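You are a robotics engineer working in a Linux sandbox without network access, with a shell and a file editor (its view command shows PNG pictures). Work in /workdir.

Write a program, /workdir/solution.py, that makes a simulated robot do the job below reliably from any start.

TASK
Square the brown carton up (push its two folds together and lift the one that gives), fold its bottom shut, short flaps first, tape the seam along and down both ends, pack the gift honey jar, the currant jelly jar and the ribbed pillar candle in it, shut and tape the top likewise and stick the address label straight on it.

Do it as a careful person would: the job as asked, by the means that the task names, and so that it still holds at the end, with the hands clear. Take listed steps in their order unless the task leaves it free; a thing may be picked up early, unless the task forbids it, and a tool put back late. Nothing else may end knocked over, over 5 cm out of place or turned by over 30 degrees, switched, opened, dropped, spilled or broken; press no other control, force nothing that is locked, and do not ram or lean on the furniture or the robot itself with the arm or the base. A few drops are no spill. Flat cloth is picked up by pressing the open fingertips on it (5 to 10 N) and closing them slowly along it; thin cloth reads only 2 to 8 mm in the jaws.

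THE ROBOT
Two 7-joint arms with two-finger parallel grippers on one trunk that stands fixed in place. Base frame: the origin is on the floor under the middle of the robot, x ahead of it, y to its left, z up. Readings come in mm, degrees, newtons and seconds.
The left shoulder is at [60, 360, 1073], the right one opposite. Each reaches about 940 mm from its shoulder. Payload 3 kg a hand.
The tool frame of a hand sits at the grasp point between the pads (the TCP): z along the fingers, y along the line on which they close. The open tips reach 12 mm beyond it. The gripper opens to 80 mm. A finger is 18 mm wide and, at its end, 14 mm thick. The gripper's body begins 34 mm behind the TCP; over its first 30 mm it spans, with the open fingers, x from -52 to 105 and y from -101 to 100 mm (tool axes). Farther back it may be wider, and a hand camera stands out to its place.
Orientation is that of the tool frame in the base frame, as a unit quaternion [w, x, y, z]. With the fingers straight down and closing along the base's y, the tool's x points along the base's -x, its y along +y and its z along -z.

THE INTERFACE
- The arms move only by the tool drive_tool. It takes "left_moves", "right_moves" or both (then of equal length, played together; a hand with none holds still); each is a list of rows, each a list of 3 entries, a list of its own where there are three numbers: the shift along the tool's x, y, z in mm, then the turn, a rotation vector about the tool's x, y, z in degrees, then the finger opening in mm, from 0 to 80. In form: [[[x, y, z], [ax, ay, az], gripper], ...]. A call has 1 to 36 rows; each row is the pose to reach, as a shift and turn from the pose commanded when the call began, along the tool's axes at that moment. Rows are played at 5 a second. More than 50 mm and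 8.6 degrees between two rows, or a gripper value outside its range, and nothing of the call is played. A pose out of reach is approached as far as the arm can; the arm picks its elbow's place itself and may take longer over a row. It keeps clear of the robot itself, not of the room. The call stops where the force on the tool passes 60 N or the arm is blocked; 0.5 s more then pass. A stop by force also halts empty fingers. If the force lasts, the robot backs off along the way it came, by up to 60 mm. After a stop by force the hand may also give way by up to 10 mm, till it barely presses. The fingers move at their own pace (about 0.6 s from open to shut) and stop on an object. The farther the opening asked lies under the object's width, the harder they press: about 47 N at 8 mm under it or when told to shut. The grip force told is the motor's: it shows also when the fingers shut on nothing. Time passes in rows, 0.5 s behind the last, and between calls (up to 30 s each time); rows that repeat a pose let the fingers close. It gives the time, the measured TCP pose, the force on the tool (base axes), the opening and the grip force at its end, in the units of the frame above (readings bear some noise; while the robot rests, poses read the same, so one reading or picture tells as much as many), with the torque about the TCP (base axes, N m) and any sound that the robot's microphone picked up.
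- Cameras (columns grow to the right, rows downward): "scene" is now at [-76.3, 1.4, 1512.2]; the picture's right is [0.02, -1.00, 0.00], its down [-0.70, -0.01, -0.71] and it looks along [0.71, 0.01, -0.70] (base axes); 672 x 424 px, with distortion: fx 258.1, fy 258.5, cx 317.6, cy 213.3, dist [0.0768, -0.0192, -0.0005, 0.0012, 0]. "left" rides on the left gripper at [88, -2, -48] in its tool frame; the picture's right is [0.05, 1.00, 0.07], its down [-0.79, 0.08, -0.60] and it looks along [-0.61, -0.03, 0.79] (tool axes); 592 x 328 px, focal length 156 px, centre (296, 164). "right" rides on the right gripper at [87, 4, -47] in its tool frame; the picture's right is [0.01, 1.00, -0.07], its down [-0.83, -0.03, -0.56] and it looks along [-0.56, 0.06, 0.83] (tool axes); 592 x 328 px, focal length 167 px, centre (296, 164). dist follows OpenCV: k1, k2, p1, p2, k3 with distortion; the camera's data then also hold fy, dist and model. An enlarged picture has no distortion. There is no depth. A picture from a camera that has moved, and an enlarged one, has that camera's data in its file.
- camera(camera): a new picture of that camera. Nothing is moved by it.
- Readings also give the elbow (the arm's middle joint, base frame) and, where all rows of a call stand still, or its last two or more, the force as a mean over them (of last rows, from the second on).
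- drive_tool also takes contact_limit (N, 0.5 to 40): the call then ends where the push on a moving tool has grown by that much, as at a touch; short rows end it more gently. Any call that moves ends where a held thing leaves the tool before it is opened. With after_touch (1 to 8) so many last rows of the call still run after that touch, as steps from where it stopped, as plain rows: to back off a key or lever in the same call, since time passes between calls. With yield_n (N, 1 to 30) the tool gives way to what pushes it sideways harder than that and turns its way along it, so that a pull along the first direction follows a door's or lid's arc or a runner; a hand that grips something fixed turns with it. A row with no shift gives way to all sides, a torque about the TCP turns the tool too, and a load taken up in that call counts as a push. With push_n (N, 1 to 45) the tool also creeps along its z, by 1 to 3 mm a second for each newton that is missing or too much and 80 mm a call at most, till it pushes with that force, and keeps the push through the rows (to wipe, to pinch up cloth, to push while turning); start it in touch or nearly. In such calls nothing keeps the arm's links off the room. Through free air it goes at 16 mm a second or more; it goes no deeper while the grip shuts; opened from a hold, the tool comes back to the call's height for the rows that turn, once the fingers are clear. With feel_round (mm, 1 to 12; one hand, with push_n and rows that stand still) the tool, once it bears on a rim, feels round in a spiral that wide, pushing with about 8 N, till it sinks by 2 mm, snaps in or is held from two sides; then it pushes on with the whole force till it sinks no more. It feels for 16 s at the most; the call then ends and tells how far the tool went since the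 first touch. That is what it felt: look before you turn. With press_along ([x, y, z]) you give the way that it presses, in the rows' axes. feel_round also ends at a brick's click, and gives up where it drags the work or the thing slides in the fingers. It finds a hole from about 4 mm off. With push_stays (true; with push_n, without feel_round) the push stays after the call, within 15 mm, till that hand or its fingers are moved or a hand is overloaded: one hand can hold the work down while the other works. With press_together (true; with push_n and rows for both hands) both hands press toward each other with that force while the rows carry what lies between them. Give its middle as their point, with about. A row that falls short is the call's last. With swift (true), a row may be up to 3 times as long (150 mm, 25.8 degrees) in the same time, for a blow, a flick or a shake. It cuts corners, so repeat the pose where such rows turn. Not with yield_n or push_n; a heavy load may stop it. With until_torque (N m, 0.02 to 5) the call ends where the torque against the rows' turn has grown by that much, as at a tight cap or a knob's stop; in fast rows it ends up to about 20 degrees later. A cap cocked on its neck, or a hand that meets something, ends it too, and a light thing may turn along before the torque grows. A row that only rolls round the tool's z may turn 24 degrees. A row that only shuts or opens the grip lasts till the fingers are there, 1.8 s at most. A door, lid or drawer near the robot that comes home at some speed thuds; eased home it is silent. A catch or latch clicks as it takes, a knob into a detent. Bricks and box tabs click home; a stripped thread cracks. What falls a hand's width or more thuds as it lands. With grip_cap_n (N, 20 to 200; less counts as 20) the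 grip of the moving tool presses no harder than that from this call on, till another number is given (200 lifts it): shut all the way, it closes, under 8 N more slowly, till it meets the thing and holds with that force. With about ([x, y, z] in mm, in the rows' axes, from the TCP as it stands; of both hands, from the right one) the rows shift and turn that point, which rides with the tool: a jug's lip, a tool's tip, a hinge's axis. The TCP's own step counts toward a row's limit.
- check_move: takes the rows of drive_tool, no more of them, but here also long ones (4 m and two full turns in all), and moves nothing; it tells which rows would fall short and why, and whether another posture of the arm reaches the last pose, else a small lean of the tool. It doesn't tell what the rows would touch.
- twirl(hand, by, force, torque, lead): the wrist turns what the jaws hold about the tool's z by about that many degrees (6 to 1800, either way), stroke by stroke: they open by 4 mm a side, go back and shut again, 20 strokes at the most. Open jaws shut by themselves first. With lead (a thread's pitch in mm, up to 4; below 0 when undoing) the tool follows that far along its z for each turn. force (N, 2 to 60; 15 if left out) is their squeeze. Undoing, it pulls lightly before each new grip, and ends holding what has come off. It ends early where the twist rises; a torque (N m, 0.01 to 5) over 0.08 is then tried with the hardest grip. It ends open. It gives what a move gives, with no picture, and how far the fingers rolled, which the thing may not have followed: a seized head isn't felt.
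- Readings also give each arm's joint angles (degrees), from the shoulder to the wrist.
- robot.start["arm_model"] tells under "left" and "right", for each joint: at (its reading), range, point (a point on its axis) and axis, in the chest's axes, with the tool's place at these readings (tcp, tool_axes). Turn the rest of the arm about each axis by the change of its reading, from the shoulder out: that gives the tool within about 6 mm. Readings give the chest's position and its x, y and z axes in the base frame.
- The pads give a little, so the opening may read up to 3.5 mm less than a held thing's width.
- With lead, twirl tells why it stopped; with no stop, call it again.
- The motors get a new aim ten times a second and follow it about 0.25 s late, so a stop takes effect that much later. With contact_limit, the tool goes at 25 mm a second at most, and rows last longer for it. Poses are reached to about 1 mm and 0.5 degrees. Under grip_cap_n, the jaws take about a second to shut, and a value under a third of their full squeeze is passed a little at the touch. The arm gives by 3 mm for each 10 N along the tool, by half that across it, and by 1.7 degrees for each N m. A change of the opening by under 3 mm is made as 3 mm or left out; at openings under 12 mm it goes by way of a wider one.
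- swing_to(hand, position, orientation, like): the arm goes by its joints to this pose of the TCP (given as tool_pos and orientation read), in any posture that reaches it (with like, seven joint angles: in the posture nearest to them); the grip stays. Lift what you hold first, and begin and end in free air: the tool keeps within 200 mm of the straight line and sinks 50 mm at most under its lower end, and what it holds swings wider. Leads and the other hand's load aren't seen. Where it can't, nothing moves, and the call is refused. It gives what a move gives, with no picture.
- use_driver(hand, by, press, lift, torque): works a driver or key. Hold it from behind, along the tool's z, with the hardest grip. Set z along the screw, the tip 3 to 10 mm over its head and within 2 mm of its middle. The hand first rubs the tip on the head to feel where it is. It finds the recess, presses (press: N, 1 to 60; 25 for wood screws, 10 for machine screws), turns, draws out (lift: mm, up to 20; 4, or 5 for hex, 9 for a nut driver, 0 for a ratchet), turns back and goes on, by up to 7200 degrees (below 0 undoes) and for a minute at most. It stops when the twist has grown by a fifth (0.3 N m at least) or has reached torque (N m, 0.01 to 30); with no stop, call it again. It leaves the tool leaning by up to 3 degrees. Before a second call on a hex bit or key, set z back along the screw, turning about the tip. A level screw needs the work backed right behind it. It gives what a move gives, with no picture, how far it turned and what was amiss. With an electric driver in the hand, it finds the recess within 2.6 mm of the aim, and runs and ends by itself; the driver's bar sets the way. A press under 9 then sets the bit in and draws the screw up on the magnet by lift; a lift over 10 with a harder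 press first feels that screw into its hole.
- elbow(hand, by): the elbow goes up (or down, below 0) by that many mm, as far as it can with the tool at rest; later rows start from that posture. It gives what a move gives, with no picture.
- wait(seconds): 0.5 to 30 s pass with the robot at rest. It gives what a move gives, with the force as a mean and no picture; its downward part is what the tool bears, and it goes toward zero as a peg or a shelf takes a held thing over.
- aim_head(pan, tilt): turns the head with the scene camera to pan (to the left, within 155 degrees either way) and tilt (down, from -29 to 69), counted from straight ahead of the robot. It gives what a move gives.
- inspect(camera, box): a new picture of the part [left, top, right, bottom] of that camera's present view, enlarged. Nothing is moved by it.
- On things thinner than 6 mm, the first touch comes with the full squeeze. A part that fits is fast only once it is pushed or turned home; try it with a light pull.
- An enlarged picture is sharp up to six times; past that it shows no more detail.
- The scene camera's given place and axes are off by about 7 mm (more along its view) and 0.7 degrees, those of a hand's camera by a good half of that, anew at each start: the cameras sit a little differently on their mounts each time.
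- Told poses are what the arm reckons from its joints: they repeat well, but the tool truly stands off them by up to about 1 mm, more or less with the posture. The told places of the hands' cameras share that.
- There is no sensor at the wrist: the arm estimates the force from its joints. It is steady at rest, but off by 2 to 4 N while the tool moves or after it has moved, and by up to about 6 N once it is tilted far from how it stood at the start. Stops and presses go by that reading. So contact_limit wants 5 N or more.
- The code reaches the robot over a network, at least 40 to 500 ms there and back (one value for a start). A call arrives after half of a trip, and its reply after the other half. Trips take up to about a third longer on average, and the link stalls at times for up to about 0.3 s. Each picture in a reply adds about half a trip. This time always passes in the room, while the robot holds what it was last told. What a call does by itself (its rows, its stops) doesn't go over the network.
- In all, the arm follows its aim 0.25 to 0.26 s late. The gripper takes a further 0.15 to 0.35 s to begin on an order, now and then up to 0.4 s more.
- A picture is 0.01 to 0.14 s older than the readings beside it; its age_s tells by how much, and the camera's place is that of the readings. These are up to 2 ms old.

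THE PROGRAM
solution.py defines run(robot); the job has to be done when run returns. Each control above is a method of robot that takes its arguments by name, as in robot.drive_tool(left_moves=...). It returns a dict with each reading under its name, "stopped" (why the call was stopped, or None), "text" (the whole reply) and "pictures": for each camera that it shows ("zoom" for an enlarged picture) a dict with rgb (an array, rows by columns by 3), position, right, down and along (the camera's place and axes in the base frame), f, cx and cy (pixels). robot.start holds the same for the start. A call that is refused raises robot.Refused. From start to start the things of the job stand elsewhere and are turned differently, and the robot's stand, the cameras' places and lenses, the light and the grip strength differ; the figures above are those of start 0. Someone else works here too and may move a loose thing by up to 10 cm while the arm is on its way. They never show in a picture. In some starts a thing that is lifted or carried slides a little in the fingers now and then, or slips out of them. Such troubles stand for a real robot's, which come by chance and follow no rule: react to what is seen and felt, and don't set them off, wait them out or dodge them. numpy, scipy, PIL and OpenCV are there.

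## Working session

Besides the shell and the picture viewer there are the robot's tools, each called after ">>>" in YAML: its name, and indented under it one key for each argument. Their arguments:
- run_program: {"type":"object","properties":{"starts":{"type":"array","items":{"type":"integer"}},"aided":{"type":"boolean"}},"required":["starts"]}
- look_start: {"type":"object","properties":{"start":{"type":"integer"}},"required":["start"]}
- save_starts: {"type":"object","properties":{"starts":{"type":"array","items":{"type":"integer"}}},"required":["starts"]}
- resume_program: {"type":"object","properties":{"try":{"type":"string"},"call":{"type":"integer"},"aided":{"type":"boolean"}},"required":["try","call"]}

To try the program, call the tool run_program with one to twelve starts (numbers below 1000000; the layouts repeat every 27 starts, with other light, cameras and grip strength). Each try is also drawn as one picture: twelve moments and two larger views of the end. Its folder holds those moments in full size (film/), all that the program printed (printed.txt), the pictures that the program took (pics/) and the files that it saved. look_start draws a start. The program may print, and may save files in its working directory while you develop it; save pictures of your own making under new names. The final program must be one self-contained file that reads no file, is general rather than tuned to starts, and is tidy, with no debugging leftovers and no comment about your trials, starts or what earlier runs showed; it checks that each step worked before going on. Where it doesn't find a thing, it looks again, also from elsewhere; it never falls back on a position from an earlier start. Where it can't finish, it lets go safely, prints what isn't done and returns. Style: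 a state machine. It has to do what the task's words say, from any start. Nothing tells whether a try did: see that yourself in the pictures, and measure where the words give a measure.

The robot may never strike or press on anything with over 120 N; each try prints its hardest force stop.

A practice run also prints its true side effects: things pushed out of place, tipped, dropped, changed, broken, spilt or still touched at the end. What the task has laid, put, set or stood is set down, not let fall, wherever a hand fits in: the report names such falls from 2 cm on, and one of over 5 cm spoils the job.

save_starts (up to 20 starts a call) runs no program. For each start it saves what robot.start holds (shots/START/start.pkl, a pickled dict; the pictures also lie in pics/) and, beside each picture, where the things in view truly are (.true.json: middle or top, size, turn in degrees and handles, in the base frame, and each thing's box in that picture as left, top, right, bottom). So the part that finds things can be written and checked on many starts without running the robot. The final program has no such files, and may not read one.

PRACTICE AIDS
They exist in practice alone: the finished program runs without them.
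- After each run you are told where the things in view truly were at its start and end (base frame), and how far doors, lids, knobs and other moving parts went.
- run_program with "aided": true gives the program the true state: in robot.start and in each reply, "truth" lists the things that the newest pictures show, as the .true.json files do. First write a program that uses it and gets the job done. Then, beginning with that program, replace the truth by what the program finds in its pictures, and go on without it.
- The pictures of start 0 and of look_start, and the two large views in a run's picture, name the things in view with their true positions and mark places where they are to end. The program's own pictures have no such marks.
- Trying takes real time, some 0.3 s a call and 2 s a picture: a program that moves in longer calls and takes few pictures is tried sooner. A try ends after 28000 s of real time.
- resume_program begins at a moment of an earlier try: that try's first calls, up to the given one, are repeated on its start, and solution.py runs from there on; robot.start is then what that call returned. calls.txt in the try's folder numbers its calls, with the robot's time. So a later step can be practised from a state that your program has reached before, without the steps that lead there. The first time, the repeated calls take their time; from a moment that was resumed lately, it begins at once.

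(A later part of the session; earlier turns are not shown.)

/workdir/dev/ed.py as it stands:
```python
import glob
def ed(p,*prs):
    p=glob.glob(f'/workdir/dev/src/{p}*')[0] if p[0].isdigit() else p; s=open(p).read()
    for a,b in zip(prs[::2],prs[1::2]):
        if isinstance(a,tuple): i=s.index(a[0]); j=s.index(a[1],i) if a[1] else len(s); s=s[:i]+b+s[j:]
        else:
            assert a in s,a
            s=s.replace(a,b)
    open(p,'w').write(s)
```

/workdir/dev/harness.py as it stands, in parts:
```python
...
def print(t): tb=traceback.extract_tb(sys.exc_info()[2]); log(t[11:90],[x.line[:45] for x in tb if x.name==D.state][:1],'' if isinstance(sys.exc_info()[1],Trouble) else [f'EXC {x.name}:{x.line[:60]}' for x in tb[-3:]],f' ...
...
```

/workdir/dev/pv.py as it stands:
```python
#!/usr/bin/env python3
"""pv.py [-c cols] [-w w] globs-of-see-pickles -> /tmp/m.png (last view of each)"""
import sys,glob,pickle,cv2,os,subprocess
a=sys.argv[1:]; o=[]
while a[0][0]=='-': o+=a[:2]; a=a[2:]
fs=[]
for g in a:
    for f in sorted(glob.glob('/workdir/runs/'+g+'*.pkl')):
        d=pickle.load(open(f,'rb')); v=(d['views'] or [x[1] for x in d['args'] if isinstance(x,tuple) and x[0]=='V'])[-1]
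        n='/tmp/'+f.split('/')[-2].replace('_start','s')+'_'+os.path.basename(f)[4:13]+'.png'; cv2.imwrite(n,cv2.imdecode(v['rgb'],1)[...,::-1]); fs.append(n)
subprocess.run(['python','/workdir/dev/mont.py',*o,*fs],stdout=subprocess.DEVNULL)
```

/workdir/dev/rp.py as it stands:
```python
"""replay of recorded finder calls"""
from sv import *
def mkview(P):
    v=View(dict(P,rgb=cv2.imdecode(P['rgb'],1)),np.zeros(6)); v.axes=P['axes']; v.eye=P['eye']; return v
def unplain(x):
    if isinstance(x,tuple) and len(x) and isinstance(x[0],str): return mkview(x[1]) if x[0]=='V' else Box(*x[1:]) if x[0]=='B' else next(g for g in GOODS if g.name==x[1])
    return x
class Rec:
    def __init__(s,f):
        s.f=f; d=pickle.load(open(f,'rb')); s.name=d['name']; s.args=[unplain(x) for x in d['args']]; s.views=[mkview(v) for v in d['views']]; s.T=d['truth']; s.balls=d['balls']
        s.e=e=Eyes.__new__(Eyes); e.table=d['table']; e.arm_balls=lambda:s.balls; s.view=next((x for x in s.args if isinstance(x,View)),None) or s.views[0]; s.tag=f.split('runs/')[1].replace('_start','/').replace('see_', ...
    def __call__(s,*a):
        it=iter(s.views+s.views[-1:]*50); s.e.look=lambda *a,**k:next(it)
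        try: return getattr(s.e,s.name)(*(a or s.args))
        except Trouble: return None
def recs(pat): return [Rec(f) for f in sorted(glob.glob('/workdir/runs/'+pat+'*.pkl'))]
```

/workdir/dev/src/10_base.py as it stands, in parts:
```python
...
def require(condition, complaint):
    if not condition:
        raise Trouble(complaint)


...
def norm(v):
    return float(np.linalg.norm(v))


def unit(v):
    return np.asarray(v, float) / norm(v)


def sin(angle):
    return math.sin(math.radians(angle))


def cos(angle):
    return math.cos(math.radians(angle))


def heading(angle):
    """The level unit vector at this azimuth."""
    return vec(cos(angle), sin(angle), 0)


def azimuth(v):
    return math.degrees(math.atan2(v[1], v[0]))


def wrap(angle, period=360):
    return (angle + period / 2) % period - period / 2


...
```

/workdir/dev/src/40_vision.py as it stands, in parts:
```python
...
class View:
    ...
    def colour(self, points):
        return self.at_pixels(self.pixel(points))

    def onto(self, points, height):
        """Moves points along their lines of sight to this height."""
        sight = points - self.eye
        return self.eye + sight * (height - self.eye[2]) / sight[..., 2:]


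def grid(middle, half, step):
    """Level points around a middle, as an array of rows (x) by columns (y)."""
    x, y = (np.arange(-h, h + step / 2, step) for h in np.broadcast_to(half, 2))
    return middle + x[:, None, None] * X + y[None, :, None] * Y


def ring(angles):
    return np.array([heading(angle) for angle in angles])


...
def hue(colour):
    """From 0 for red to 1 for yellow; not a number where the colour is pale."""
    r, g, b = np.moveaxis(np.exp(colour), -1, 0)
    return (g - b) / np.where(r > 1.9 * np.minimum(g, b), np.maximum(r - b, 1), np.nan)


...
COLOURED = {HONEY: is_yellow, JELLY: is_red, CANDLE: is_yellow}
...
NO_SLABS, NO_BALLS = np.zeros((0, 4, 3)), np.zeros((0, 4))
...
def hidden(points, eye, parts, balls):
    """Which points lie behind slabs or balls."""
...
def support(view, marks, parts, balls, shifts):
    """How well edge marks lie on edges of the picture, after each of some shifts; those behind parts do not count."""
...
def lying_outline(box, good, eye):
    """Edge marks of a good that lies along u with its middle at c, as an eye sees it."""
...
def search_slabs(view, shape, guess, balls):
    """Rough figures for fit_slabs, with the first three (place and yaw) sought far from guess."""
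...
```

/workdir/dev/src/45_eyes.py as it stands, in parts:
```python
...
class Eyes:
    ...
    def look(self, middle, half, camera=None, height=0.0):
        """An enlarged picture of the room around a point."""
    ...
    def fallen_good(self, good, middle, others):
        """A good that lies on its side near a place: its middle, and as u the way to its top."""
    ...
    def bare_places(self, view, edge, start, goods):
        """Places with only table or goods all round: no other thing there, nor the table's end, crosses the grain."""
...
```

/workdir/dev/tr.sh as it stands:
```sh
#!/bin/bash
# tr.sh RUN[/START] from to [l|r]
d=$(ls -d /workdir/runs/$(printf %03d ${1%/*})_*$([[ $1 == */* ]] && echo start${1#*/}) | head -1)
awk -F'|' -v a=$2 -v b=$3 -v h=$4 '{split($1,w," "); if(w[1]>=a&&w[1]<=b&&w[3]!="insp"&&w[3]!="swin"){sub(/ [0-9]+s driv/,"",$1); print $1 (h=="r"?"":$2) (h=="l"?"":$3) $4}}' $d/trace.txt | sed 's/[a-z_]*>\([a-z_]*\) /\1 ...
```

>>> run_program:
  starts: [0,85,93,98]
  aided: true

```text
start 0: the program ran to its end; ended at 226 s after 112 calls; force stops 0; side effects: none; picture: runs/099_start0/film.png
truly, at the start (base frame, mm): brown carton middle [772.0, -215.0, 745.0], turned -96.0 degrees; gift honey jar middle [678.0, 147.0, 778.0], turned 37.0 degrees; brown carton inside top [730.0, -211.0, 826.0], turned -96.0 degrees; currant jelly jar middle [652.0, -59.0, 778.0], turned 50.0 degrees; ribbed pillar candle middle [758.0, 200.0, 773.0], turned -77.0 degrees; address label middle [835.0, 16.0, 818.0], turned -85.0 degrees; brown carton back bottom flap middle [666.0, -365.0, 754.0], turned to 0.0 degrees (shut 90.0, open 0.0); parcel string ball middle [819.0, 265.0, 773.0], turned -55.0 degrees; brown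 carton right bottom flap middle [667.0, -395.0, 747.0], turned to -0.0 degrees (shut 90.0, open 0.0); brown carton front bottom flap middle [683.0, -206.0, 745.0], turned to 0.0 degrees (shut 90.0, open 0.0); brown carton left bottom flap middle [691.0, -176.0, 751.0], turned to 0.0 degrees (shut 90.0, open 0.0); brown carton back wall middle [755.0, -374.0, 754.0], turned to 178.0 degrees (shut 90.0, open 0.0)
truly, at the end (base frame, mm): brown carton middle [772.0, -215.0, 745.0], turned -96.0 degrees; gift honey jar middle [650.0, 181.0, 778.0], turned -57.0 degrees; brown carton inside top [730.0, -211.0, 826.0], turned -96.0 degrees; currant jelly jar middle [765.0, -28.0, 778.0], turned 51.0 degrees; ribbed pillar candle middle [743.0, 250.0, 767.0], turned -107.0 degrees; address label middle [835.0, 16.0, 818.0], turned -85.0 degrees
truly, parts that move: brown carton back bottom flap turns from 90 (shut) to 0 (open) degrees: 0 at the start, 0 to 0 on the way, 0 at the end; brown carton right bottom flap turns from 90 (shut) to 0 (open) degrees: -0 at the start, -0 to -0 on the way, -0 at the end; brown carton front bottom flap turns from 90 (shut) to 0 (open) degrees: 0 at the start, 0 to 0 on the way, 0 at the end; brown carton left bottom flap turns from 90 (shut) to 0 (open) degrees: 0 at the start, 0 to 0 on the way, 0 at the end; brown carton back wall turns from 90 (shut) to 0 (open) degrees: 178 at the start, 178 to 178 on the way, 178 at the end; brown carton left wall turns from 90 (shut) to 0 (open) degrees: 2 at the start, 2 to 2 on the way, 2 at the end; brown carton back top flap turns from 90 (shut) to 0 (open) degrees: 0 at the start, 0 to 0 on the way, 0 at the end; brown carton front top flap turns from 90 (shut) to 0 (open) degrees: 0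 at the start, 0 to 0 on the way, 0 at the end

start 85: the program ran to its end; ended at 183 s after 91 calls; force stops 0; side effects: none; picture: runs/099_start85/film.png
truly, at the start (base frame, mm): brown carton middle [705.0, -210.0, 742.0], turned -73.0 degrees; gift honey jar middle [625.0, 153.0, 775.0], turned -2.0 degrees; brown carton inside top [665.0, -223.0, 823.0], turned -73.0 degrees; currant jelly jar middle [647.0, 36.0, 775.0], turned -65.0 degrees; ribbed pillar candle middle [747.0, 155.0, 770.0], turned -5.0 degrees; address label middle [799.0, 15.0, 815.0], turned -82.0 degrees; label feeder middle [825.0, 19.0, 777.0], turned -82.0 degrees; parcel string ball middle [755.0, 330.0, 770.0], turned -30.0 degrees; brown carton front bottom flap middle [620.0, -237.0, 742.0], turned to 0.0 degrees (shut 90.0, open 0.0); brown carton left bottom flap middle [615.0, -207.0, 748.0], turned to 0.0 degrees (shut 90.0, open 0.0); brown carton back bottom flap middle [668.0, -389.0, 751.0], turned to 0.0 degrees (shut 90.0, open 0.0); brown carton left wall middle [696.0, -181.0, 748.0], turned to 2.0 degrees (shut 90.0, open 0.0); brown carton back wall middle [753.0, -363.0, 751.0], turned to 178.0 degrees (shut 90.0, open 0.0); brown carton left top flap middle [777.0, -156.0, 748.0], turned to 0.0 degrees (shut 90.0, open 0.0)
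truly, at the end (base frame, mm): brown carton middle [706.0, -211.0, 742.0], turned -73.0 degrees; gift honey jar middle [572.0, 146.0, 775.0], turned 56.0 degrees; brown carton inside top [666.0, -223.0, 823.0], turned -73.0 degrees; currant jelly jar middle [601.0, 14.0, 766.0], turned -72.0 degrees; ribbed pillar candle middle [692.0, 165.0, 764.0], turned 75.0 degrees; address label middle [799.0, 15.0, 815.0], turned -82.0 degrees
truly, parts that move: brown carton front bottom flap turns from 90 (shut) to 0 (open) degrees: 0 at the start, 0 to 0 on the way, 0 at the end; brown carton left bottom flap turns from 90 (shut) to 0 (open) degrees: 0 at the start, 0 to 0 on the way, 0 at the end; brown carton back bottom flap turns from 90 (shut) to 0 (open) degrees: 0 at the start, 0 to 0 on the way, 0 at the end; brown carton left wall turns from 90 (shut) to 0 (open) degrees: 2 at the start, 2 to 2 on the way, 2 at the end; brown carton back wall turns from 90 (shut) to 0 (open) degrees: 178 at the start, 178 to 178 on the way, 178 at the end; brown carton left top flap turns from 90 (shut) to 0 (open) degrees: 0 at the start, 0 to 0 on the way, 0 at the end; brown carton front top flap turns from 90 (shut) to 0 (open) degrees: 0 at the start, 0 to 0 on the way, 0 at the end; brown carton right bottom flap turns from 90 (shut) to 0 (open) degrees: -0 at the start, -0 to -0 on the way, -0 at the end

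start 93: the program ran to its end; ended at 195 s after 96 calls; force stops 0; side effects: none; picture: runs/099_start93/film.png
truly, at the start (base frame, mm): brown carton middle [629.0, -263.0, 749.0], turned -63.0 degrees; gift honey jar middle [785.0, 79.0, 782.0], turned -113.0 degrees; brown carton inside top [591.0, -282.0, 831.0], turned -63.0 degrees; currant jelly jar middle [586.0, -29.0, 782.0], turned 139.0 degrees; ribbed pillar candle middle [683.0, 97.0, 777.0], turned 156.0 degrees; address label middle [793.0, -45.0, 822.0], turned -93.0 degrees; brown carton back bottom flap middle [621.0, -446.0, 759.0], turned to 0.0 degrees (shut 90.0, open 0.0); brown carton front bottom flap middle [549.0, -302.0, 749.0], turned to 0.0 degrees (shut 90.0, open 0.0); brown carton left bottom flap middle [539.0, -274.0, 756.0], turned to 0.0 degrees (shut 90.0, open 0.0); brown carton back wall middle [700.0, -406.0, 759.0], turned to 178.0 degrees (shut 90.0, open 0.0); brown carton left wall middle [615.0, -236.0, 756.0], turned to 2.0 degrees (shut 90.0, open 0.0); brown carton back top flap middle [780.0, -366.0, 759.0], turned to 0.0 degrees (shut 90.0, open 0.0); brown carton front top flap middle [708.0, -223.0, 749.0], turned to 0.0 degrees (shut 90.0, open 0.0); brown carton left top flap middle [691.0, -198.0, 756.0], turned to 0.0 degrees (shut 90.0, open 0.0); red tape gun middle [788.0, -654.0, 776.0], turned -53.0 degrees
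truly, at the end (base frame, mm): brown carton middle [629.0, -263.0, 749.0], turned -64.0 degrees; gift honey jar middle [778.0, 137.0, 773.0], turned -180.0 degrees; brown carton inside top [591.0, -281.0, 831.0], turned -64.0 degrees; currant jelly jar middle [546.0, 6.0, 782.0], turned 143.0 degrees; ribbed pillar candle middle [643.0, 75.0, 771.0], turned 100.0 degrees; address label middle [793.0, -45.0, 822.0], turned -93.0 degrees
truly, parts that move: brown carton back bottom flap turns from 90 (shut) to 0 (open) degrees: 0 at the start, 0 to 0 on the way, 0 at the end; brown carton front bottom flap turns from 90 (shut) to 0 (open) degrees: 0 at the start, 0 to 0 on the way, 0 at the end; brown carton left bottom flap turns from 90 (shut) to 0 (open) degrees: 0 at the start, 0 to 0 on the way, 0 at the end; brown carton back wall turns from 90 (shut) to 0 (open) degrees: 178 at the start, 178 to 178 on the way, 178 at the end; brown carton left wall turns from 90 (shut) to 0 (open) degrees: 2 at the start, 2 to 2 on the way, 2 at the end; brown carton back top flap turns from 90 (shut) to 0 (open) degrees: 0 at the start, 0 to 0 on the way, 0 at the end; brown carton front top flap turns from 90 (shut) to 0 (open) degrees: 0 at the start, 0 to 0 on the way, 0 at the end; brown carton left top flap turns from 90 (shut) to 0 (open) degrees: 0 at the start, 0 to 0 on the way, 0 at the end

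start 98: the program ran to its end; ended at 249 s after 131 calls; force stops 0; side effects: none; picture: runs/099_start98/film.png
truly, at the start (base frame, mm): brown carton middle [726.0, -113.0, 740.0], turned -81.0 degrees; gift honey jar middle [709.0, 127.0, 773.0], turned -62.0 degrees; brown carton inside top [685.0, -119.0, 821.0], turned -81.0 degrees; currant jelly jar middle [751.0, 348.0, 773.0], turned -91.0 degrees; ribbed pillar candle middle [637.0, 105.0, 768.0], turned -123.0 degrees; address label middle [871.0, 158.0, 813.0], turned -89.0 degrees; brown carton left bottom flap middle [638.0, -96.0, 746.0], turned to 0.0 degrees (shut 90.0, open 0.0); brown carton front bottom flap middle [638.0, -126.0, 740.0], turned to 0.0 degrees (shut 90.0, open 0.0); brown carton back bottom flap middle [663.0, -284.0, 749.0], turned to 0.0 degrees (shut 90.0, open 0.0); brown carton left wall middle [722.0, -83.0, 746.0], turned to 2.0 degrees (shut 90.0, open 0.0); brown carton back wall middle [750.0, -271.0, 749.0], turned to 178.0 degrees (shut 90.0, open 0.0); parcel string ball middle [750.0, 455.0, 768.0], turned -117.0 degrees; brown carton left top flap middle [806.0, -70.0, 746.0], turned to 0.0 degrees (shut 90.0, open 0.0); brown carton front top flap middle [814.0, -99.0, 740.0], turned to 0.0 degrees (shut 90.0, open 0.0); brown carton back top flap middle [838.0, -257.0, 749.0], turned to 0.0 degrees (shut 90.0, open 0.0)
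truly, at the end (base frame, mm): brown carton middle [727.0, -113.0, 740.0], turned -81.0 degrees; gift honey jar middle [651.0, 165.0, 764.0], turned -124.0 degrees; brown carton inside top [685.0, -119.0, 821.0], turned -81.0 degrees; currant jelly jar middle [686.0, 354.0, 773.0], turned -140.0 degrees; ribbed pillar candle middle [626.0, 44.0, 762.0], turned 179.0 degrees; address label middle [871.0, 158.0, 813.0], turned -89.0 degrees
truly, parts that move: brown carton left bottom flap turns from 90 (shut) to 0 (open) degrees: 0 at the start, 0 to 0 on the way, 0 at the end; brown carton front bottom flap turns from 90 (shut) to 0 (open) degrees: 0 at the start, 0 to 0 on the way, 0 at the end; brown carton back bottom flap turns from 90 (shut) to 0 (open) degrees: 0 at the start, 0 to 0 on the way, 0 at the end; brown carton left wall turns from 90 (shut) to 0 (open) degrees: 2 at the start, 2 to 2 on the way, 2 at the end; brown carton back wall turns from 90 (shut) to 0 (open) degrees: 178 at the start, 178 to 178 on the way, 178 at the end; brown carton left top flap turns from 90 (shut) to 0 (open) degrees: 0 at the start, 0 to 0 on the way, 0 at the end; brown carton front top flap turns from 90 (shut) to 0 (open) degrees: 0 at the start, 0 to 0 on the way, 0 at the end; brown carton back top flap turns from 90 (shut) to 0 (open) degrees: 0 at the start, 0 to 0 on the way, 0 at the end
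```

```bash
cd /workdir/runs; for d in 099*; do echo $d; sed -n '/=topple/,$p' $d/log.txt | cut -c1-150 | tr '\n' ' ' | tr -s ' ' | sed 's/=topple/\n&/g'; echo; done
```

```text
099_start0

=topple@35 =find_good@47 good hon [649.0, 181.0, 769.0]90 FAIL good hon [649.0, 181.0, 769.0]90 FAIL fallen 651,181,768 120 [([649.0, 181.0, 769.0], 29.0, 90)] =stand_good@52 =find_good@62 =survey@63 
=topple@63 good hon [650.0, 181.0, 778.0]0 FAIL =find_good@78 =survey@79 
=topple@79 good hon [650.0, 181.0, 778.0]0 FAIL =find_good@94 good pil [747.0, 254.0, 767.0]90 FAIL good pil [747.0, 254.0, 767.0]90 FAIL fallen 747,251,766 100 [([747.0, 254.0, 767.0], 13.0, 90)] =stand_good@99 =find_good@109 good pil e -8,-11 =survey@110 
=topple@110 == end @110 t=226 end ('772,-215,745', -96.0, 0) ('730,-211,826', -96.0) 
099_start85

=topple@35 =find_good@47 good hon [572.0, 147.0, 766.0]90 FAIL good hon [572.0, 147.0, 766.0]90 FAIL fallen 572,146,764 185 [([572.0, 147.0, 766.0], -83.0, 90)] =stand_good@52 =find_good@62 =survey@63 
=topple@63 =find_good@75 good jel e -60,-9 =survey@76 
=topple@76 good jel e -61,-8 =find_good@88 good pil e -4,-11 =survey@89 
=topple@89 == end @89 t=182 end ('706,-211,742', -73.0, 0) ('666,-223,823', -73.0) 
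099_start93

=topple@34 =find_good@46 good hon e -36,-21 =survey@47 
=topple@47 good hon [778.0, 137.0, 773.0]90 FAIL good hon [778.0, 137.0, 773.0]90 FAIL =find_good@62 good jel [547.0, 5.0, 773.0]90 FAIL good jel [547.0, 5.0, 773.0]90 FAIL fallen 545,7,772 140 [([547.0, 5.0, 773.0], -131.0, 90)] =stand_good@67 =find_good@77 =survey@78 
=topple@78 good hon [778.0, 137.0, 773.0]90 FAIL good hon [778.0, 137.0, 773.0]90 FAIL =find_good@93 =survey@94 
=topple@94 == end @94 t=194 end ('629,-263,749', -64.0, 0) ('591,-281,831', -64.0) 
099_start98

=topple@35 =find_good@47 good hon [651.0, 165.0, 764.0]90 FAIL good hon [651.0, 165.0, 764.0]90 FAIL fallen 650,164,762 150 [([651.0, 165.0, 764.0], -124.0, 90)] =stand_good@52 plan -1/0 margin -inf stand_good: the arms cannot reach the work ['script = bot.begin([script for script in scri'] @52 =find_good@55 good hon [651.0, 165.0, 764.0]90 FAIL good hon [651.0, 165.0, 764.0]90 FAIL fallen 650,164,762 150 [([651.0, 165.0, 764.0], -124.0, 90)] =stand_good@60 plan -1/0 margin -inf stand_good: the arms cannot reach the work ['script = bot.begin([script for script in scri'] @60 =find_good@63 good hon [651.0, 165.0, 764.0]90 FAIL good hon [651.0, 165.0, 764.0]90 FAIL fallen 650,164,762 150 [([651.0, 165.0, 764.0], -124.0, 90)] =stand_good@68 plan -1/0 margin -inf stand_good: the arms cannot reach the work ['script = bot.begin([script for script in scri'] @68 
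=topple@71 good hon [651.0, 165.0, 764.0]90 FAIL good hon [651.0, 165.0, 764.0]90 FAIL =find_good@86 good jel [690.0, 359.0, 764.0]90 FAIL good jel [690.0, 359.0, 764.0]90 FAIL fallen 686,356,762 175 [([690.0, 359.0, 764.0], -98.0, 90)] =stand_good@91 =find_good@101 =survey@102 
=topple@102 good hon [651.0, 165.0, 764.0]90 FAIL good hon [651.0, 165.0, 764.0]90 FAIL =find_good@117 good pil [626.0, 44.0, 762.0]90 FAIL good pil [626.0, 44.0, 762.0]90 FAIL fallen 627,46,761 90 [([626.0, 44.0, 762.0], 179.0, 90)] =stand_good@122 plan -1/0 margin -inf stand_good: the arms cannot reach the work ['script = bot.begin([script for script in scri'] @122 =find_good@125 good pil [626.0, 44.0, 762.0]90 FAIL good pil e -10,-4 =survey@129 
=topple@129 == end @129 t=248 end ('727,-113,740', -81.0, 0) ('685,-119,821', -81.0) 
```

```bash
cd /workdir/dev; grep -n "^def \|^[A-Z_]* =" src/40_vision.py | cut -c1-110 | tr '\n' ';'; sed -n '/^def support/,/^def search_slabs/p;/^def round_tops/,/^def shows_tape/p' src/40_vision.py | head -120
```

```text
52:def grid(middle, half, step):;58:def ring(angles):;62:def contrast(a, b, faint=0.08):;68:def hue(colour):;74:def is_red(colour):;78:def is_yellow(colour):;82:GLARE = math.log(240);83:COLOURED = {HONEY: is_yellow, JELLY: is_red, CANDLE: is_yellow};86:def broad(mask, radius):;92:def patches(mask, points, least):;99:def rectangle(points):;105:def finger_pixels(view, pose, doubt):;131:def round_tops(view, places, radius, coloured, least):;154:def has_neck(view, top):;161:def light_oblongs(view, points, level, step):;170:def lightness_beside(view, label, wider):;176:def shows_tape(view, box, spots):;186:def slabs(box, upper, lower):;199:def lying_slabs(box):;207:CORNERS = list(product((0, 1), repeat=2));208:EDGE_MARKS = np.array([[(1, t, end, face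), (0, 1, 0, 0)] for t in np.linspace(0.08, 0.92, 7) for end, face;210:FREE_EDGES = EDGE_MARKS[:, 0, 1] > 0.3;211:RIGHT_FLAP = slice(10, 11);215:def edge_marks(parts):;220:def hidden(points, eye, parts, balls):;233:def fit_slabs(view, shape, guess, doubt, balls):;265:def support(view, marks, parts, balls, shifts):;274:def lying_outline(box, good, eye):;287:def search_slabs(view, shape, guess, balls):;def round_tops(view, places, radius, coloured, least):
    """Those of the places that are the top of a plain coloured cylinder, clearest first. Glare may whiten a part."""
    def around(radius, down=0, every=1):
        return view.colour(places[:, None] + spokes[::every] * radius - Z * down)

    places, spokes = places.reshape(-1, 3), ring(range(0, 360, 12))
    places = places[(coloured(around(0.7 * radius, every=5)).mean(1) > 1.4 * least - 0.1) & view.shows(places)]
    side = around(radius - 3, 8)
    places = places[(coloured(side) | (side[..., 0] > GLARE)).mean(1) > least + 0.44]
    inside = around(0.75 * radius)
    own = np.median(inside, 1, keepdims=True)
    plain = 1 - contrast(inside[..., :2], own[..., :2], 0.3).mean(1)
    far = (places - view.eye)[:, :2] @ spokes[:, :2].T > 0
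    rim = (contrast(around(radius - 1.3), around(radius + 1.3), 0.2) * np.where(far, 1.6, 0.4)).mean(1)
    apart = 2 * (contrast(around(radius + 4), own, 0.6) * far).mean(1)
    light = own[:, 0, 0] > np.median(view.logs[::8, ::8, 0]) - 0.2
    score, found = plain * rim * np.sqrt(apart) * light, []
    for i in np.argsort(-score)[:(score > least).sum()]:
        if all(norm(places[i] - other) > 2.1 * radius for other in found):
            found.append(places[i])
    return found


def has_neck(view, top):
    """Whether the colour changes down the side under a round top, as on a jar but not on a candle."""
    sides = top + ring(azimuth(view.eye - top) + np.arange(-60, 61, 15)) * 22
    green = view.colour(sides[:, None] - np.arange(10, 35)[:, None] * Z)[..., 1]
    return np.sort(np.ptp(green, axis=1))[:5].mean() > 0.22


def light_oblongs(view, points, level, step):
    """The patches among level points that are lighter than level and have the label's size."""
    light = broad(ndimage.binary_fill_holes(view.colour(points).min(-1) > level), 9 / step)
    for patch in patches(light, points, 7000 / step ** 2):
        middle, yaw, length, width = rectangle(patch)
        if abs(length / 2 - LABEL_HALF_LENGTH) < 6 and abs(width / 2 - LABEL_HALF_WIDTH) < 5:
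            yield Box(middle, yaw)


def lightness_beside(view, label, wider):
    """How light it is along the long sides of a label's place, this far outside them."""
    spots = [label.at(along, side * (LABEL_HALF_WIDTH + wider)) for side in (-1, 1) for along in range(-50, 51, 10)]
    return np.median(np.exp(view.colour(np.array(spots)).min(-1)))


def shows_tape(view, box, spots):
def support(view, marks, parts, balls, shifts):
    """How well edge marks lie on edges of the picture, after each of some shifts; those behind parts do not count."""
    points, along = marks[:, ~hidden(marks[0], view.eye, parts, balls)]
    x, y = (view.pixel(points + 0.01 * along) - view.pixel(points)).T
    ways = np.rint(np.degrees(np.arctan2(y, x)) / 15).astype(int) % 12
    pixels = np.clip(view.pixel(points + shifts[:, None]), 0, view.size - 1).astype(int)
    return view.edges[ways, pixels[..., 1], pixels[..., 0]].sum(1) / max(len(marks[0]) / 5, len(points))


def lying_outline(box, good, eye):
    """Edge marks of a good that lies along u with its middle at c, as an eye sees it."""
    sight = eye - box.c
    front = unit(sight - box.u * (sight @ box.u))
    side, half = np.cross(box.u, front), good.top / 2
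    marks = [(box.at(along) + side * radius, box.u)
             for along in np.linspace(-0.8, 0.8, 9) * half for radius in (-good.body, good.body)]
    marks += [(box.at(end) + (side * cos(angle) + front * sin(angle) * -np.sign(end * sight @ box.u)) * good.radius,
               side * sin(angle) + front * cos(angle) * np.sign(end * sight @ box.u))
              for end in (-half, half) for angle in range(30, 151, 15)]
    return np.array(marks).transpose(1, 0, 2)


def search_slabs(view, shape, guess, balls):
```

```bash
cd /workdir/dev; ls ../runs/099_start85 ../runs/094_start93 | grep good_near | tr '\n' ' '; ./tr.sh 99/0 100 108 l; python pv.py -c 3 -w 420 '099_start85/see_00[4-9]*good_near' '094_start93/see_035*good_near'
```

```text
see_0038_good_near_jel.pkl see_0048_good_near_jel.pkl see_0304_good_near_jel.pkl see_0314_good_near_jel.pkl see_0324_good_near_pil.pkl see_0334_good_near_pil.pkl see_0344_good_near_hon.pkl see_0355_good_near_hon.pkl see_0357_good_near_hon.pkl see_0363_good_near_hon.pkl see_0365_good_near_hon.pkl see_0371_good_near_hon.pkl see_0373_good_near_hon.pkl see_0048_good_near_hon.pkl see_0050_good_near_hon.pkl see_0063_good_near_hon.pkl see_0076_good_near_jel.pkl see_0089_good_near_pil.pkl 101 stand_good approach l* 746,258,831 F0,0,3 T0,0,-0.1 g79.6/0 
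102 reach reach l* 746,258,771 F0,0,1 T-0.1,0,0 g79.6/0 
103 jaws l* 746,258,772 F-1,0,1 T-0.1,0,0 g47.8/31 
104 stand_good carry l* 748,250,785 F-1,-1,0 T0.1,-0.1,0.1 g47.8/32 
105 stand_good>touch l* 748,251,771 F0,0,1 T0.1,0,0 g47.8/31 TOUCH
106 stand_good>jaws l* 747,250,772 F0,0,0 T0.1,0.1,0 g66.0/0 
107 stand_good leave l* 746,251,911 F0,1,0 T-0.1,0,0 g80/0 
108 park l* 633,270,1072 F0,0,1 T-0.1,0,0 g80/0 
```

View /tmp/m.png

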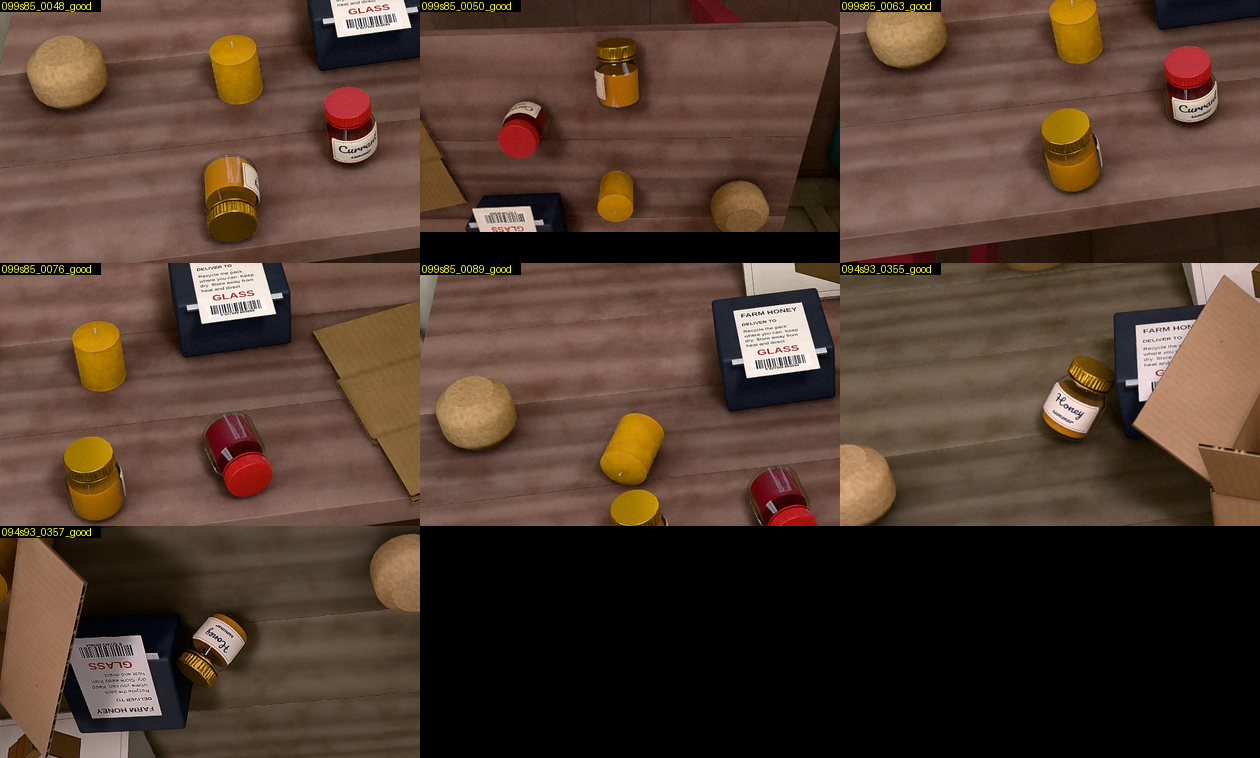

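```bash
cd /workdir/dev; cat > e1.py <<'E'
from ed import ed
ed('40',('def lying_outline(box, good, eye):','def search_slabs('),'''def good_outline(good, middle, axis, eye):
    """Edge marks of a good whose top is toward axis, as an eye sees it: its sides, one end and half of the other."""
    sight = eye - middle
    front = unit(sight - axis * (sight @ axis))
    side, half = np.cross(axis, front), good.top / 2
    marks = [(middle + axis * along * half + side * way * (good.body if along < 0.4 else good.radius), axis)
             for along in np.linspace(-0.85, 0.85, 11) for way in (-1, 1)]
    for end, radius in (-half, good.body - 1), (half, good.radius):
        marks += [(middle + axis * end + (side * cos(angle) + front * sin(angle)) * radius,
                   front * cos(angle) - side * sin(angle))
                  for angle in range(10, 360 if end * sight @ axis > 0 else 180, 20)]
    return np.array(marks).transpose(1, 0, 2)


''')
ed('45',('    def fallen_good(self','    def bare_places('),'''    def dropped_good(self, good, place, others):
        """A good that may stand, lean or lie near a place: its middle, and the way to its top."""
        def tried(axis):
            middle = place + Z * (good.top / 2 * axis[2] + good.body * norm(axis[:2]))
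            shifts = view.onto(spots, middle[2]) - middle
            score = support(view, good_outline(good, middle, axis, view.eye - shifts.mean(0)), NO_SLABS, NO_BALLS,
                            shifts)
            lid = view.colour((middle + shifts + axis * (good.top / 2 - 4))[:, None] + np.cross(axis, spokes) * 16)
            score *= np.minimum(1, 0.3 + COLOURED[good](lid).mean(1))
            return score.max(), middle + shifts[score.argmax()], axis

        view, spokes = self.look(place, 190), ring(range(0, 360, 30))
        spots = grid(place + Z * 32, 180, 2).reshape(-1, 3)
        balls = np.array([[*other + Z * 35, 38] for other in others]).reshape(-1, 4)
        spots = spots[~hidden(spots, view.eye, NO_SLABS, balls)]
        spots = spots[COLOURED[good](view.colour(spots[:, None] + spokes * 20)).mean(1) > 0.15]
        require(len(spots), f"the {good.name} is not to be seen")
        ways = [Z] + [Z * cos(tilt) + heading(yaw) * sin(tilt)
                      for tilt, step in ((42, 15), (90, 6)) for yaw in range(0, 360, step)]
        self.all=list(map(tried, ways))
        score, middle, axis = max(self.all, key=lambda found: found[0])
        require(score > 0.5, f"the {good.name} is not to be seen, standing or lying")
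        return middle, axis

''')
E
python e1.py; sed -n 5,50p src/40_vision.py; sed -n 68,84p src/40_vision.py; cat > t19.py <<'E'
from rp import *
import time
np.set_printoptions(suppress=True,precision=2)
for r in recs('099*/see_*good_near')+recs('094_start93/see_035*good_near')+(recs(sys.argv[1]) if sys.argv[1:] else []):
    good,last,half,others=r.args[:4]
    t=[t for k,t in r.T.items() if good.name in k]
    if not t or (half<100): continue
    t=t[0]; r.e.look=lambda *a,**k:r.view; r.e.all=[]; t0=time.time()
    try: r.e.dropped_good(good,last,others)
    except Trouble: pass
    A=r.e.all
    if not A: print(r.tag,'none'); continue
    b=[max((a for a in A if abs(a[2][2]-z)<.1),key=lambda a:a[0]) for z in (1,.74,0)]; s,m,ax=max(b,key=lambda a:a[0])
    rev=max([a[0] for a in A if a[2]@ax<-.9]+[0])
    print(r.tag[:11],r.tag[-3:],'H' if r.view.eye[0]<0 else 'h',t['tilt'],np.array([x[0] for x in b]),f'rev {rev:.2f}',np.round(m-t['centre']),int(wrap(azimuth(ax)-t['yaw']-90,180)),int(azimuth(ax)),'' if abs(np.degrees(np.arccos(ax[2]))-t['tilt'])<10 else 'WRONG')
print(time.time()-t0)
E
python t19.py
```

```text
class View:
    """An enlarged picture, with its camera's place put right by a mount error (turn and shift in its own axes)."""

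    def __init__(self, picture, mount):
        told = np.column_stack([picture["right"], picture["down"], picture["along"]])
        self.picture, self.size = picture, vec(*picture["rgb"].shape[1::-1])
        self.axes = told @ Rotation.from_rotvec(mount[:3], degrees=True).as_matrix()
        self.eye = vec(*picture["position"]) + told @ mount[3:]
        self.focal, self.centre = picture["f"], vec(picture["cx"] - 0.5, picture["cy"] - 0.5)

    @cached_property
    def logs(self):
        """Logarithms of the colours: their differences do not depend on the light."""
        return np.log(cv2.GaussianBlur(np.float32(self.picture["rgb"]), (0, 0), 0.7) + 10)

    @cached_property
    def edges(self):
        """For each of twelve directions of a line, how near each pixel lies to an edge that runs that way."""
        def slope(angle):
            return np.linalg.norm(right * cos(angle) + down * sin(angle), axis=2, keepdims=True)

        down, right = np.gradient(cv2.GaussianBlur(self.logs, (0, 0), 0.8), axis=(0, 1))
        edges = [contrast(np.maximum(slope(angle + 90) - 3 * slope(angle), 0), 0, 0.03) for angle in range(0, 180, 15)]
        return ndimage.gaussian_filter(ndimage.maximum_filter(ndimage.uniform_filter(edges, (1, 3, 3)), (1, 5, 5)),
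                                       (0, 1.5, 1.5))

    def pixel(self, points):
        seen = (points - self.eye) @ self.axes
        return seen[..., :2] / np.maximum(seen[..., 2:], 1) * self.focal + self.centre

    def shows(self, points):
        pixels = self.pixel(points)
        return ((pixels > 1) & (pixels < self.size - 2)).all(-1)

    def at_pixels(self, pixels):
        where, planes = [pixels[..., 1], pixels[..., 0]], np.moveaxis(self.logs, -1, 0)
        return np.stack([ndimage.map_coordinates(plane, where, order=1, mode="nearest") for plane in planes], -1)

    def colour(self, points):
        return self.at_pixels(self.pixel(points))

    def onto(self, points, height):
        """Moves points along their lines of sight to this height."""
        sight = points - self.eye
        return self.eye + sight * (height - self.eye[2]) / sight[..., 2:]

def hue(colour):
    """From 0 for red to 1 for yellow; not a number where the colour is pale."""
    r, g, b = np.moveaxis(np.exp(colour), -1, 0)
    return (g - b) / np.where(r > 1.9 * np.minimum(g, b), np.maximum(r - b, 1), np.nan)


def is_red(colour):
    return hue(colour) < 0.3


def is_yellow(colour):
    return hue(colour) > 0.5


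GLARE = math.log(240)
COLOURED = {HONEY: is_yellow, JELLY: is_red, CANDLE: is_yellow}

099/0/0048_ hon H 90 [0.35 0.44 0.72] rev 0.69 [ 1.  0. -1.] 0 119 
099/0/0050_ hon h 90 [0.31 0.5  0.71] rev 0.68 [ 6.  1. -1.] 0 119 
099/0/0063_ hon H 0 [0.76 0.59 0.66] rev 0.00 [ 0. -2. -0.] -33 0 
099/0/0079_ jel H 0 [0.81 0.57 0.66] rev 0.00 [-1.  1. -0.] 39 0 
099/0/0095_ pil H 90 [0.4  0.59 0.79] rev 0.79 [-3. -4. -1.] -1 102 
099/0/0097_ pil h 90 [0.38 0.66 0.75] rev 0.74 [ 7. -4. -1.] -6 96 
099/0/0110_ pil H 90 [0.36 0.7  0.84] rev 0.84 [-2. -0. -1.] -1 162 
099/85/0048 hon H 90 [0.55 0.75 0.84] rev 0.71 [ 1. -1. -2.] -1 -174 
099/85/0050 hon h 90 [0.58 0.57 0.74] rev 0.69 [-5. -7. -2.] -1 -174 
099/85/0063 hon H 0 [0.88 0.58 0.71] rev 0.00 [-1. -2. -1.] 34 0 
099/85/0076 jel H 90 [0.42 0.66 0.78] rev 0.75 [ 0. -1. -2.] 0 -162 
099/85/0089 pil H 90 [0.37 0.66 0.89] rev 0.88 [ 2. -1. -1.] 3 168 
099/93/0047 hon H 90 [0.42 0.49 0.7 ] rev 0.67 [ 0.  1. -1.] 0 90 
099/93/0063 jel H 90 [0.31 0.61 0.76] rev 0.72 [-0.  2. -1.] -1 138 
099/93/0065 jel h 90 [0.52 0.49 0.71] rev 0.65 [-2.  5. -1.] -1 138 
099/93/0078 jel H 0 [0.86 0.69 0.66] rev 0.00 [-1. -1.  0.] -53 0 
099/93/0094 pil H 90 [0.83 0.65 0.87] rev 0.86 [ 2. -0. -0.] 2 -168 
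099/98/0048 hon H 90 [0.37 0.62 0.69] rev 0.68 [-1. -1. -2.] 3 -30 
099/98/0050 hon h 90 [0.38 0.54 0.63] rev 0.62 [ 2. -0. -2.] -2 144 
099/98/0056 hon H 90 [0.36 0.6  0.69] rev 0.68 [-1. -1. -2.] 3 -30 
099/98/0058 hon h 90 [0.39 0.55 0.66] rev 0.65 [ 2.  2. -2.] -2 144 
099/98/0064 hon H 90 [0.37 0.61 0.69] rev 0.68 [-1. -1. -2.] 3 -30 
099/98/0066 hon h 90 [0.37 0.56 0.67] rev 0.66 [ 2.  2. -2.] -2 144 
099/98/0087 jel H 90 [0.23 0.6  0.77] rev 0.59 [-1. -1. -2.] 2 174 
099/98/0089 jel h 90 [0.29 0.51 0.65] rev 0.42 [ 2. -1. -2.] -4 168 
099/98/0102 jel H 0 [0.83 0.62 0.72] rev 0.00 [-1. -1. -1.] 50 0 
099/98/0118 pil H 90 [0.33 0.61 0.77] rev 0.75 [ 1.  0. -1.] 1 90 
099/98/0120 pil h 90 [0.36 0.68 0.81] rev 0.80 [ 3.  2. -1.] 1 -90 
099/98/0126 pil H 90 [0.33 0.61 0.77] rev 0.75 [ 1.  0. -1.] 1 90 
099/98/0128 pil h 90 [0.37 0.67 0.81] rev 0.79 [ 3.  2. -1.] 1 -90 
094/93/0355 hon H 38 [0.42 0.63 0.66] rev 0.48 [ 22.   2. -16.] 10 -23 WRONG
094/93/0357 hon h 38 [0.41 0.65 0.66] rev 0.46 [ 10.  -2. -16.] -8 -41 WRONG
3.5265097618103027
```

```bash
cd /workdir/dev; cat > e1.py <<'E'
from ed import ed
ed('45',('    def dropped_good(self','    def bare_places('),'''    def dropped_good(self, good, place, others):
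        """A good that may stand, lean or lie near a place: its middle, and the way to its top (the yellower end)."""
        def tried(axis):
            middle = place + Z * (good.top / 2 * axis[2] + good.body * norm(axis[:2]))
            shifts = view.onto(spots, middle[2]) - middle
            marks = good_outline(good, middle, axis, view.eye - shifts.mean(0))
            score = support(view, marks, NO_SLABS, NO_BALLS, shifts)
            return score.max(), middle + shifts[score.argmax()], axis

        def best(tilts, step):
            ways = [Z * cos(tilt) + heading(yaw) * sin(tilt) for tilt in tilts for yaw in range(0, 360, step)]
            self.all=list(map(tried, [Z, *ways]))
            return max(self.all, key=lambda found: found[0])

        view, spots = self.look(place, 190), grid(place + Z * 32, 180, 2).reshape(-1, 3)
        balls = np.array([[*other + Z * 35, 38] for other in others]).reshape(-1, 4)
        spots = spots[~hidden(spots, view.eye, NO_SLABS, balls)]
        spots = spots[COLOURED[good](view.colour(spots[:, None] + ring(range(0, 360, 30)) * 20)).mean(1) > 0.15]
        require(len(spots), f"the {good.name} is not to be seen")
        spots = grid(best([90], 10)[1], 12, 1.2).reshape(-1, 3)
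        score, middle, axis = best([30, 40, 50, 90], 4)
        require(score > 0.55, f"the {good.name} is not to be seen, standing or lying")
        ends = view.colour(grid(middle, 12, 4).reshape(-1, 3) + np.outer((-0.4, 0.4), axis * good.top)[:, None])
        bottom, top = np.median(np.where(COLOURED[good](ends), hue(ends), -1), 1)
        self.hh=bottom,top
        return middle, -axis if bottom > top and axis[2] < 0.1 else axis

''')
E
python e1.py; sed -i "s/    try: r.e.dropped_good(good,last,others)/    try: R=r.e.dropped_good(good,last,others)/; s/int(azimuth(ax)),/int(azimuth(ax)),int(azimuth(R[1])),np.array(r.e.hh),/" t19.py; python t19.py '094_start8[459]/see_*good_near' | grep -v "098/00[56]\|98/00[56]" | awk '$4!=0 || /WRONG/ || NR%3==0'
```

```text
099/0/0048_ hon H 90 [0.38 0.72 0.73] rev 0.70 [ 2.  1. -1.] 0 119 119 [-1.    0.63] 
099/0/0050_ hon h 90 [0.39 0.68 0.73] rev 0.71 [ 6.  0. -1.] -2 116 116 [-1.    0.65] 
099/0/0063_ hon H 0 [0.76 0.64 0.68] rev 0.00 [-1. -2. -0.] -33 0 0 [-1.    0.77] 
099/0/0095_ pil H 90 [0.36 0.68 0.79] rev 0.79 [-2. -4. -1.] 1 104 104 [0.66 0.67] 
099/0/0097_ pil h 90 [0.39 0.65 0.76] rev 0.75 [ 8. -3. -1.] -3 100 100 [0.66 0.68] 
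099/0/0110_ pil H 90 [0.27 0.75 0.84] rev 0.84 [-2. -0. -1.] 1 -15 164 [0.71 0.7 ] 
099/85/0048 hon H 90 [0.55 0.57 0.83] rev 0.75 [-1. -2. -2.] -3 -176 -176 [0.55 0.63] 
099/85/0050 hon h 90 [0.62 0.65 0.75] rev 0.71 [-6. -7. -2.] 1 -172 -172 [0.58 0.61] 
099/85/0076 jel H 90 [0.42 0.58 0.79] rev 0.78 [ 0. -2. -2.] -2 -164 -164 [-0.19  0.05] 
099/85/0089 pil H 90 [0.34 0.74 0.92] rev 0.91 [ 3. -1. -1.] -1 164 -16 [0.69 0.68] 
099/93/0047 hon H 90 [0.37 0.69 0.71] rev 0.68 [-1.  1. -1.] 2 92 92 [0.52 0.64] 
099/93/0063 jel H 90 [0.29 0.65 0.76] rev 0.70 [-0.  2. -1.] 1 140 140 [-0.34 -0.01] 
099/93/0065 jel h 90 [0.58 0.64 0.71] rev 0.66 [-2.  5. -1.] 1 140 140 [-0.36 -0.03] 
099/93/0094 pil H 90 [0.82 0.65 0.89] rev 0.88 [ 2. -0. -0.] -2 8 8 [0.64 0.66] 
099/98/0048 hon H 90 [0.38 0.68 0.72] rev 0.69 [-1.  0. -2.] 2 148 148 [0.6  0.64] 
099/98/0087 jel H 90 [0.3  0.69 0.77] rev 0.75 [-2. -1. -2.] 0 172 172 [-0.3  -0.02] 
099/98/0089 jel h 90 [0.29 0.59 0.65] rev 0.65 [ 2. -1. -2.] -4 168 168 [-0.44 -0.03] 
099/98/0102 jel H 0 [0.84 0.63 0.72] rev 0.00 [-1. -1. -1.] 50 0 0 [-0.26 -0.04] 
099/98/0118 pil H 90 [0.33 0.64 0.79] rev 0.78 [-0.  0. -1.] -1 88 -92 [0.64 0.64] 
099/98/0120 pil h 90 [0.41 0.69 0.82] rev 0.80 [ 2.  2. -1.] -1 -91 88 [0.66 0.64] 
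099/98/0126 pil H 90 [0.33 0.64 0.79] rev 0.77 [-0.  0. -1.] -1 88 -92 [0.64 0.64] 
099/98/0128 pil h 90 [0.41 0.7  0.81] rev 0.80 [ 3.  2. -1.] -1 -91 88 [0.66 0.64] 
094/93/0355 hon H 38 [0.35 0.71 0.68] rev 0.00 [-9.  4.  2.] 58 -156 -108 [-1.    0.65] 
094/93/0357 hon h 38 [0.38 0.71 0.67] rev 0.00 [-7.  4.  2.] -34 -68 -176 [-1. -1.] 
094/84/0065 pil h 0 [0.55 0.69 0.63] rev 0.00 [144. -43.   6.] 25 160 160 [-1. -1.] WRONG
094/84/0137 hon h 0 [0.87 0.56 0.54] rev 0.00 [-0.  2.  0.] -80 0 0 [0.63 0.77] 
094/85/0078 jel H 0 [0.78 0.6  0.67] rev 0.00 [-0. -1. -0.] -28 0 0 [-1.   -0.06] 
094/85/0396 pil h 0 [0.91 0.57 0.52] rev 0.00 [ 2. -6. -3.] -85 0 0 [0.63 0.64] 
094/89/0066 pil h 0 [0.95 0.58 0.5 ] rev 0.00 [-2. -1. -3.] -48 0 0 [0.72 0.72] 
094/89/0437 jel h 0 [0.79 0.58 0.55] rev 0.00 [-0.  1.  0.] 60 0 0 [-1.    0.01] 
094/89/0490 pil H 0 [0.95 0.6  0.8 ] rev 0.00 [-2. -1. -3.] -46 0 0 [0.72 0.7 ] 
2.273427724838257
```

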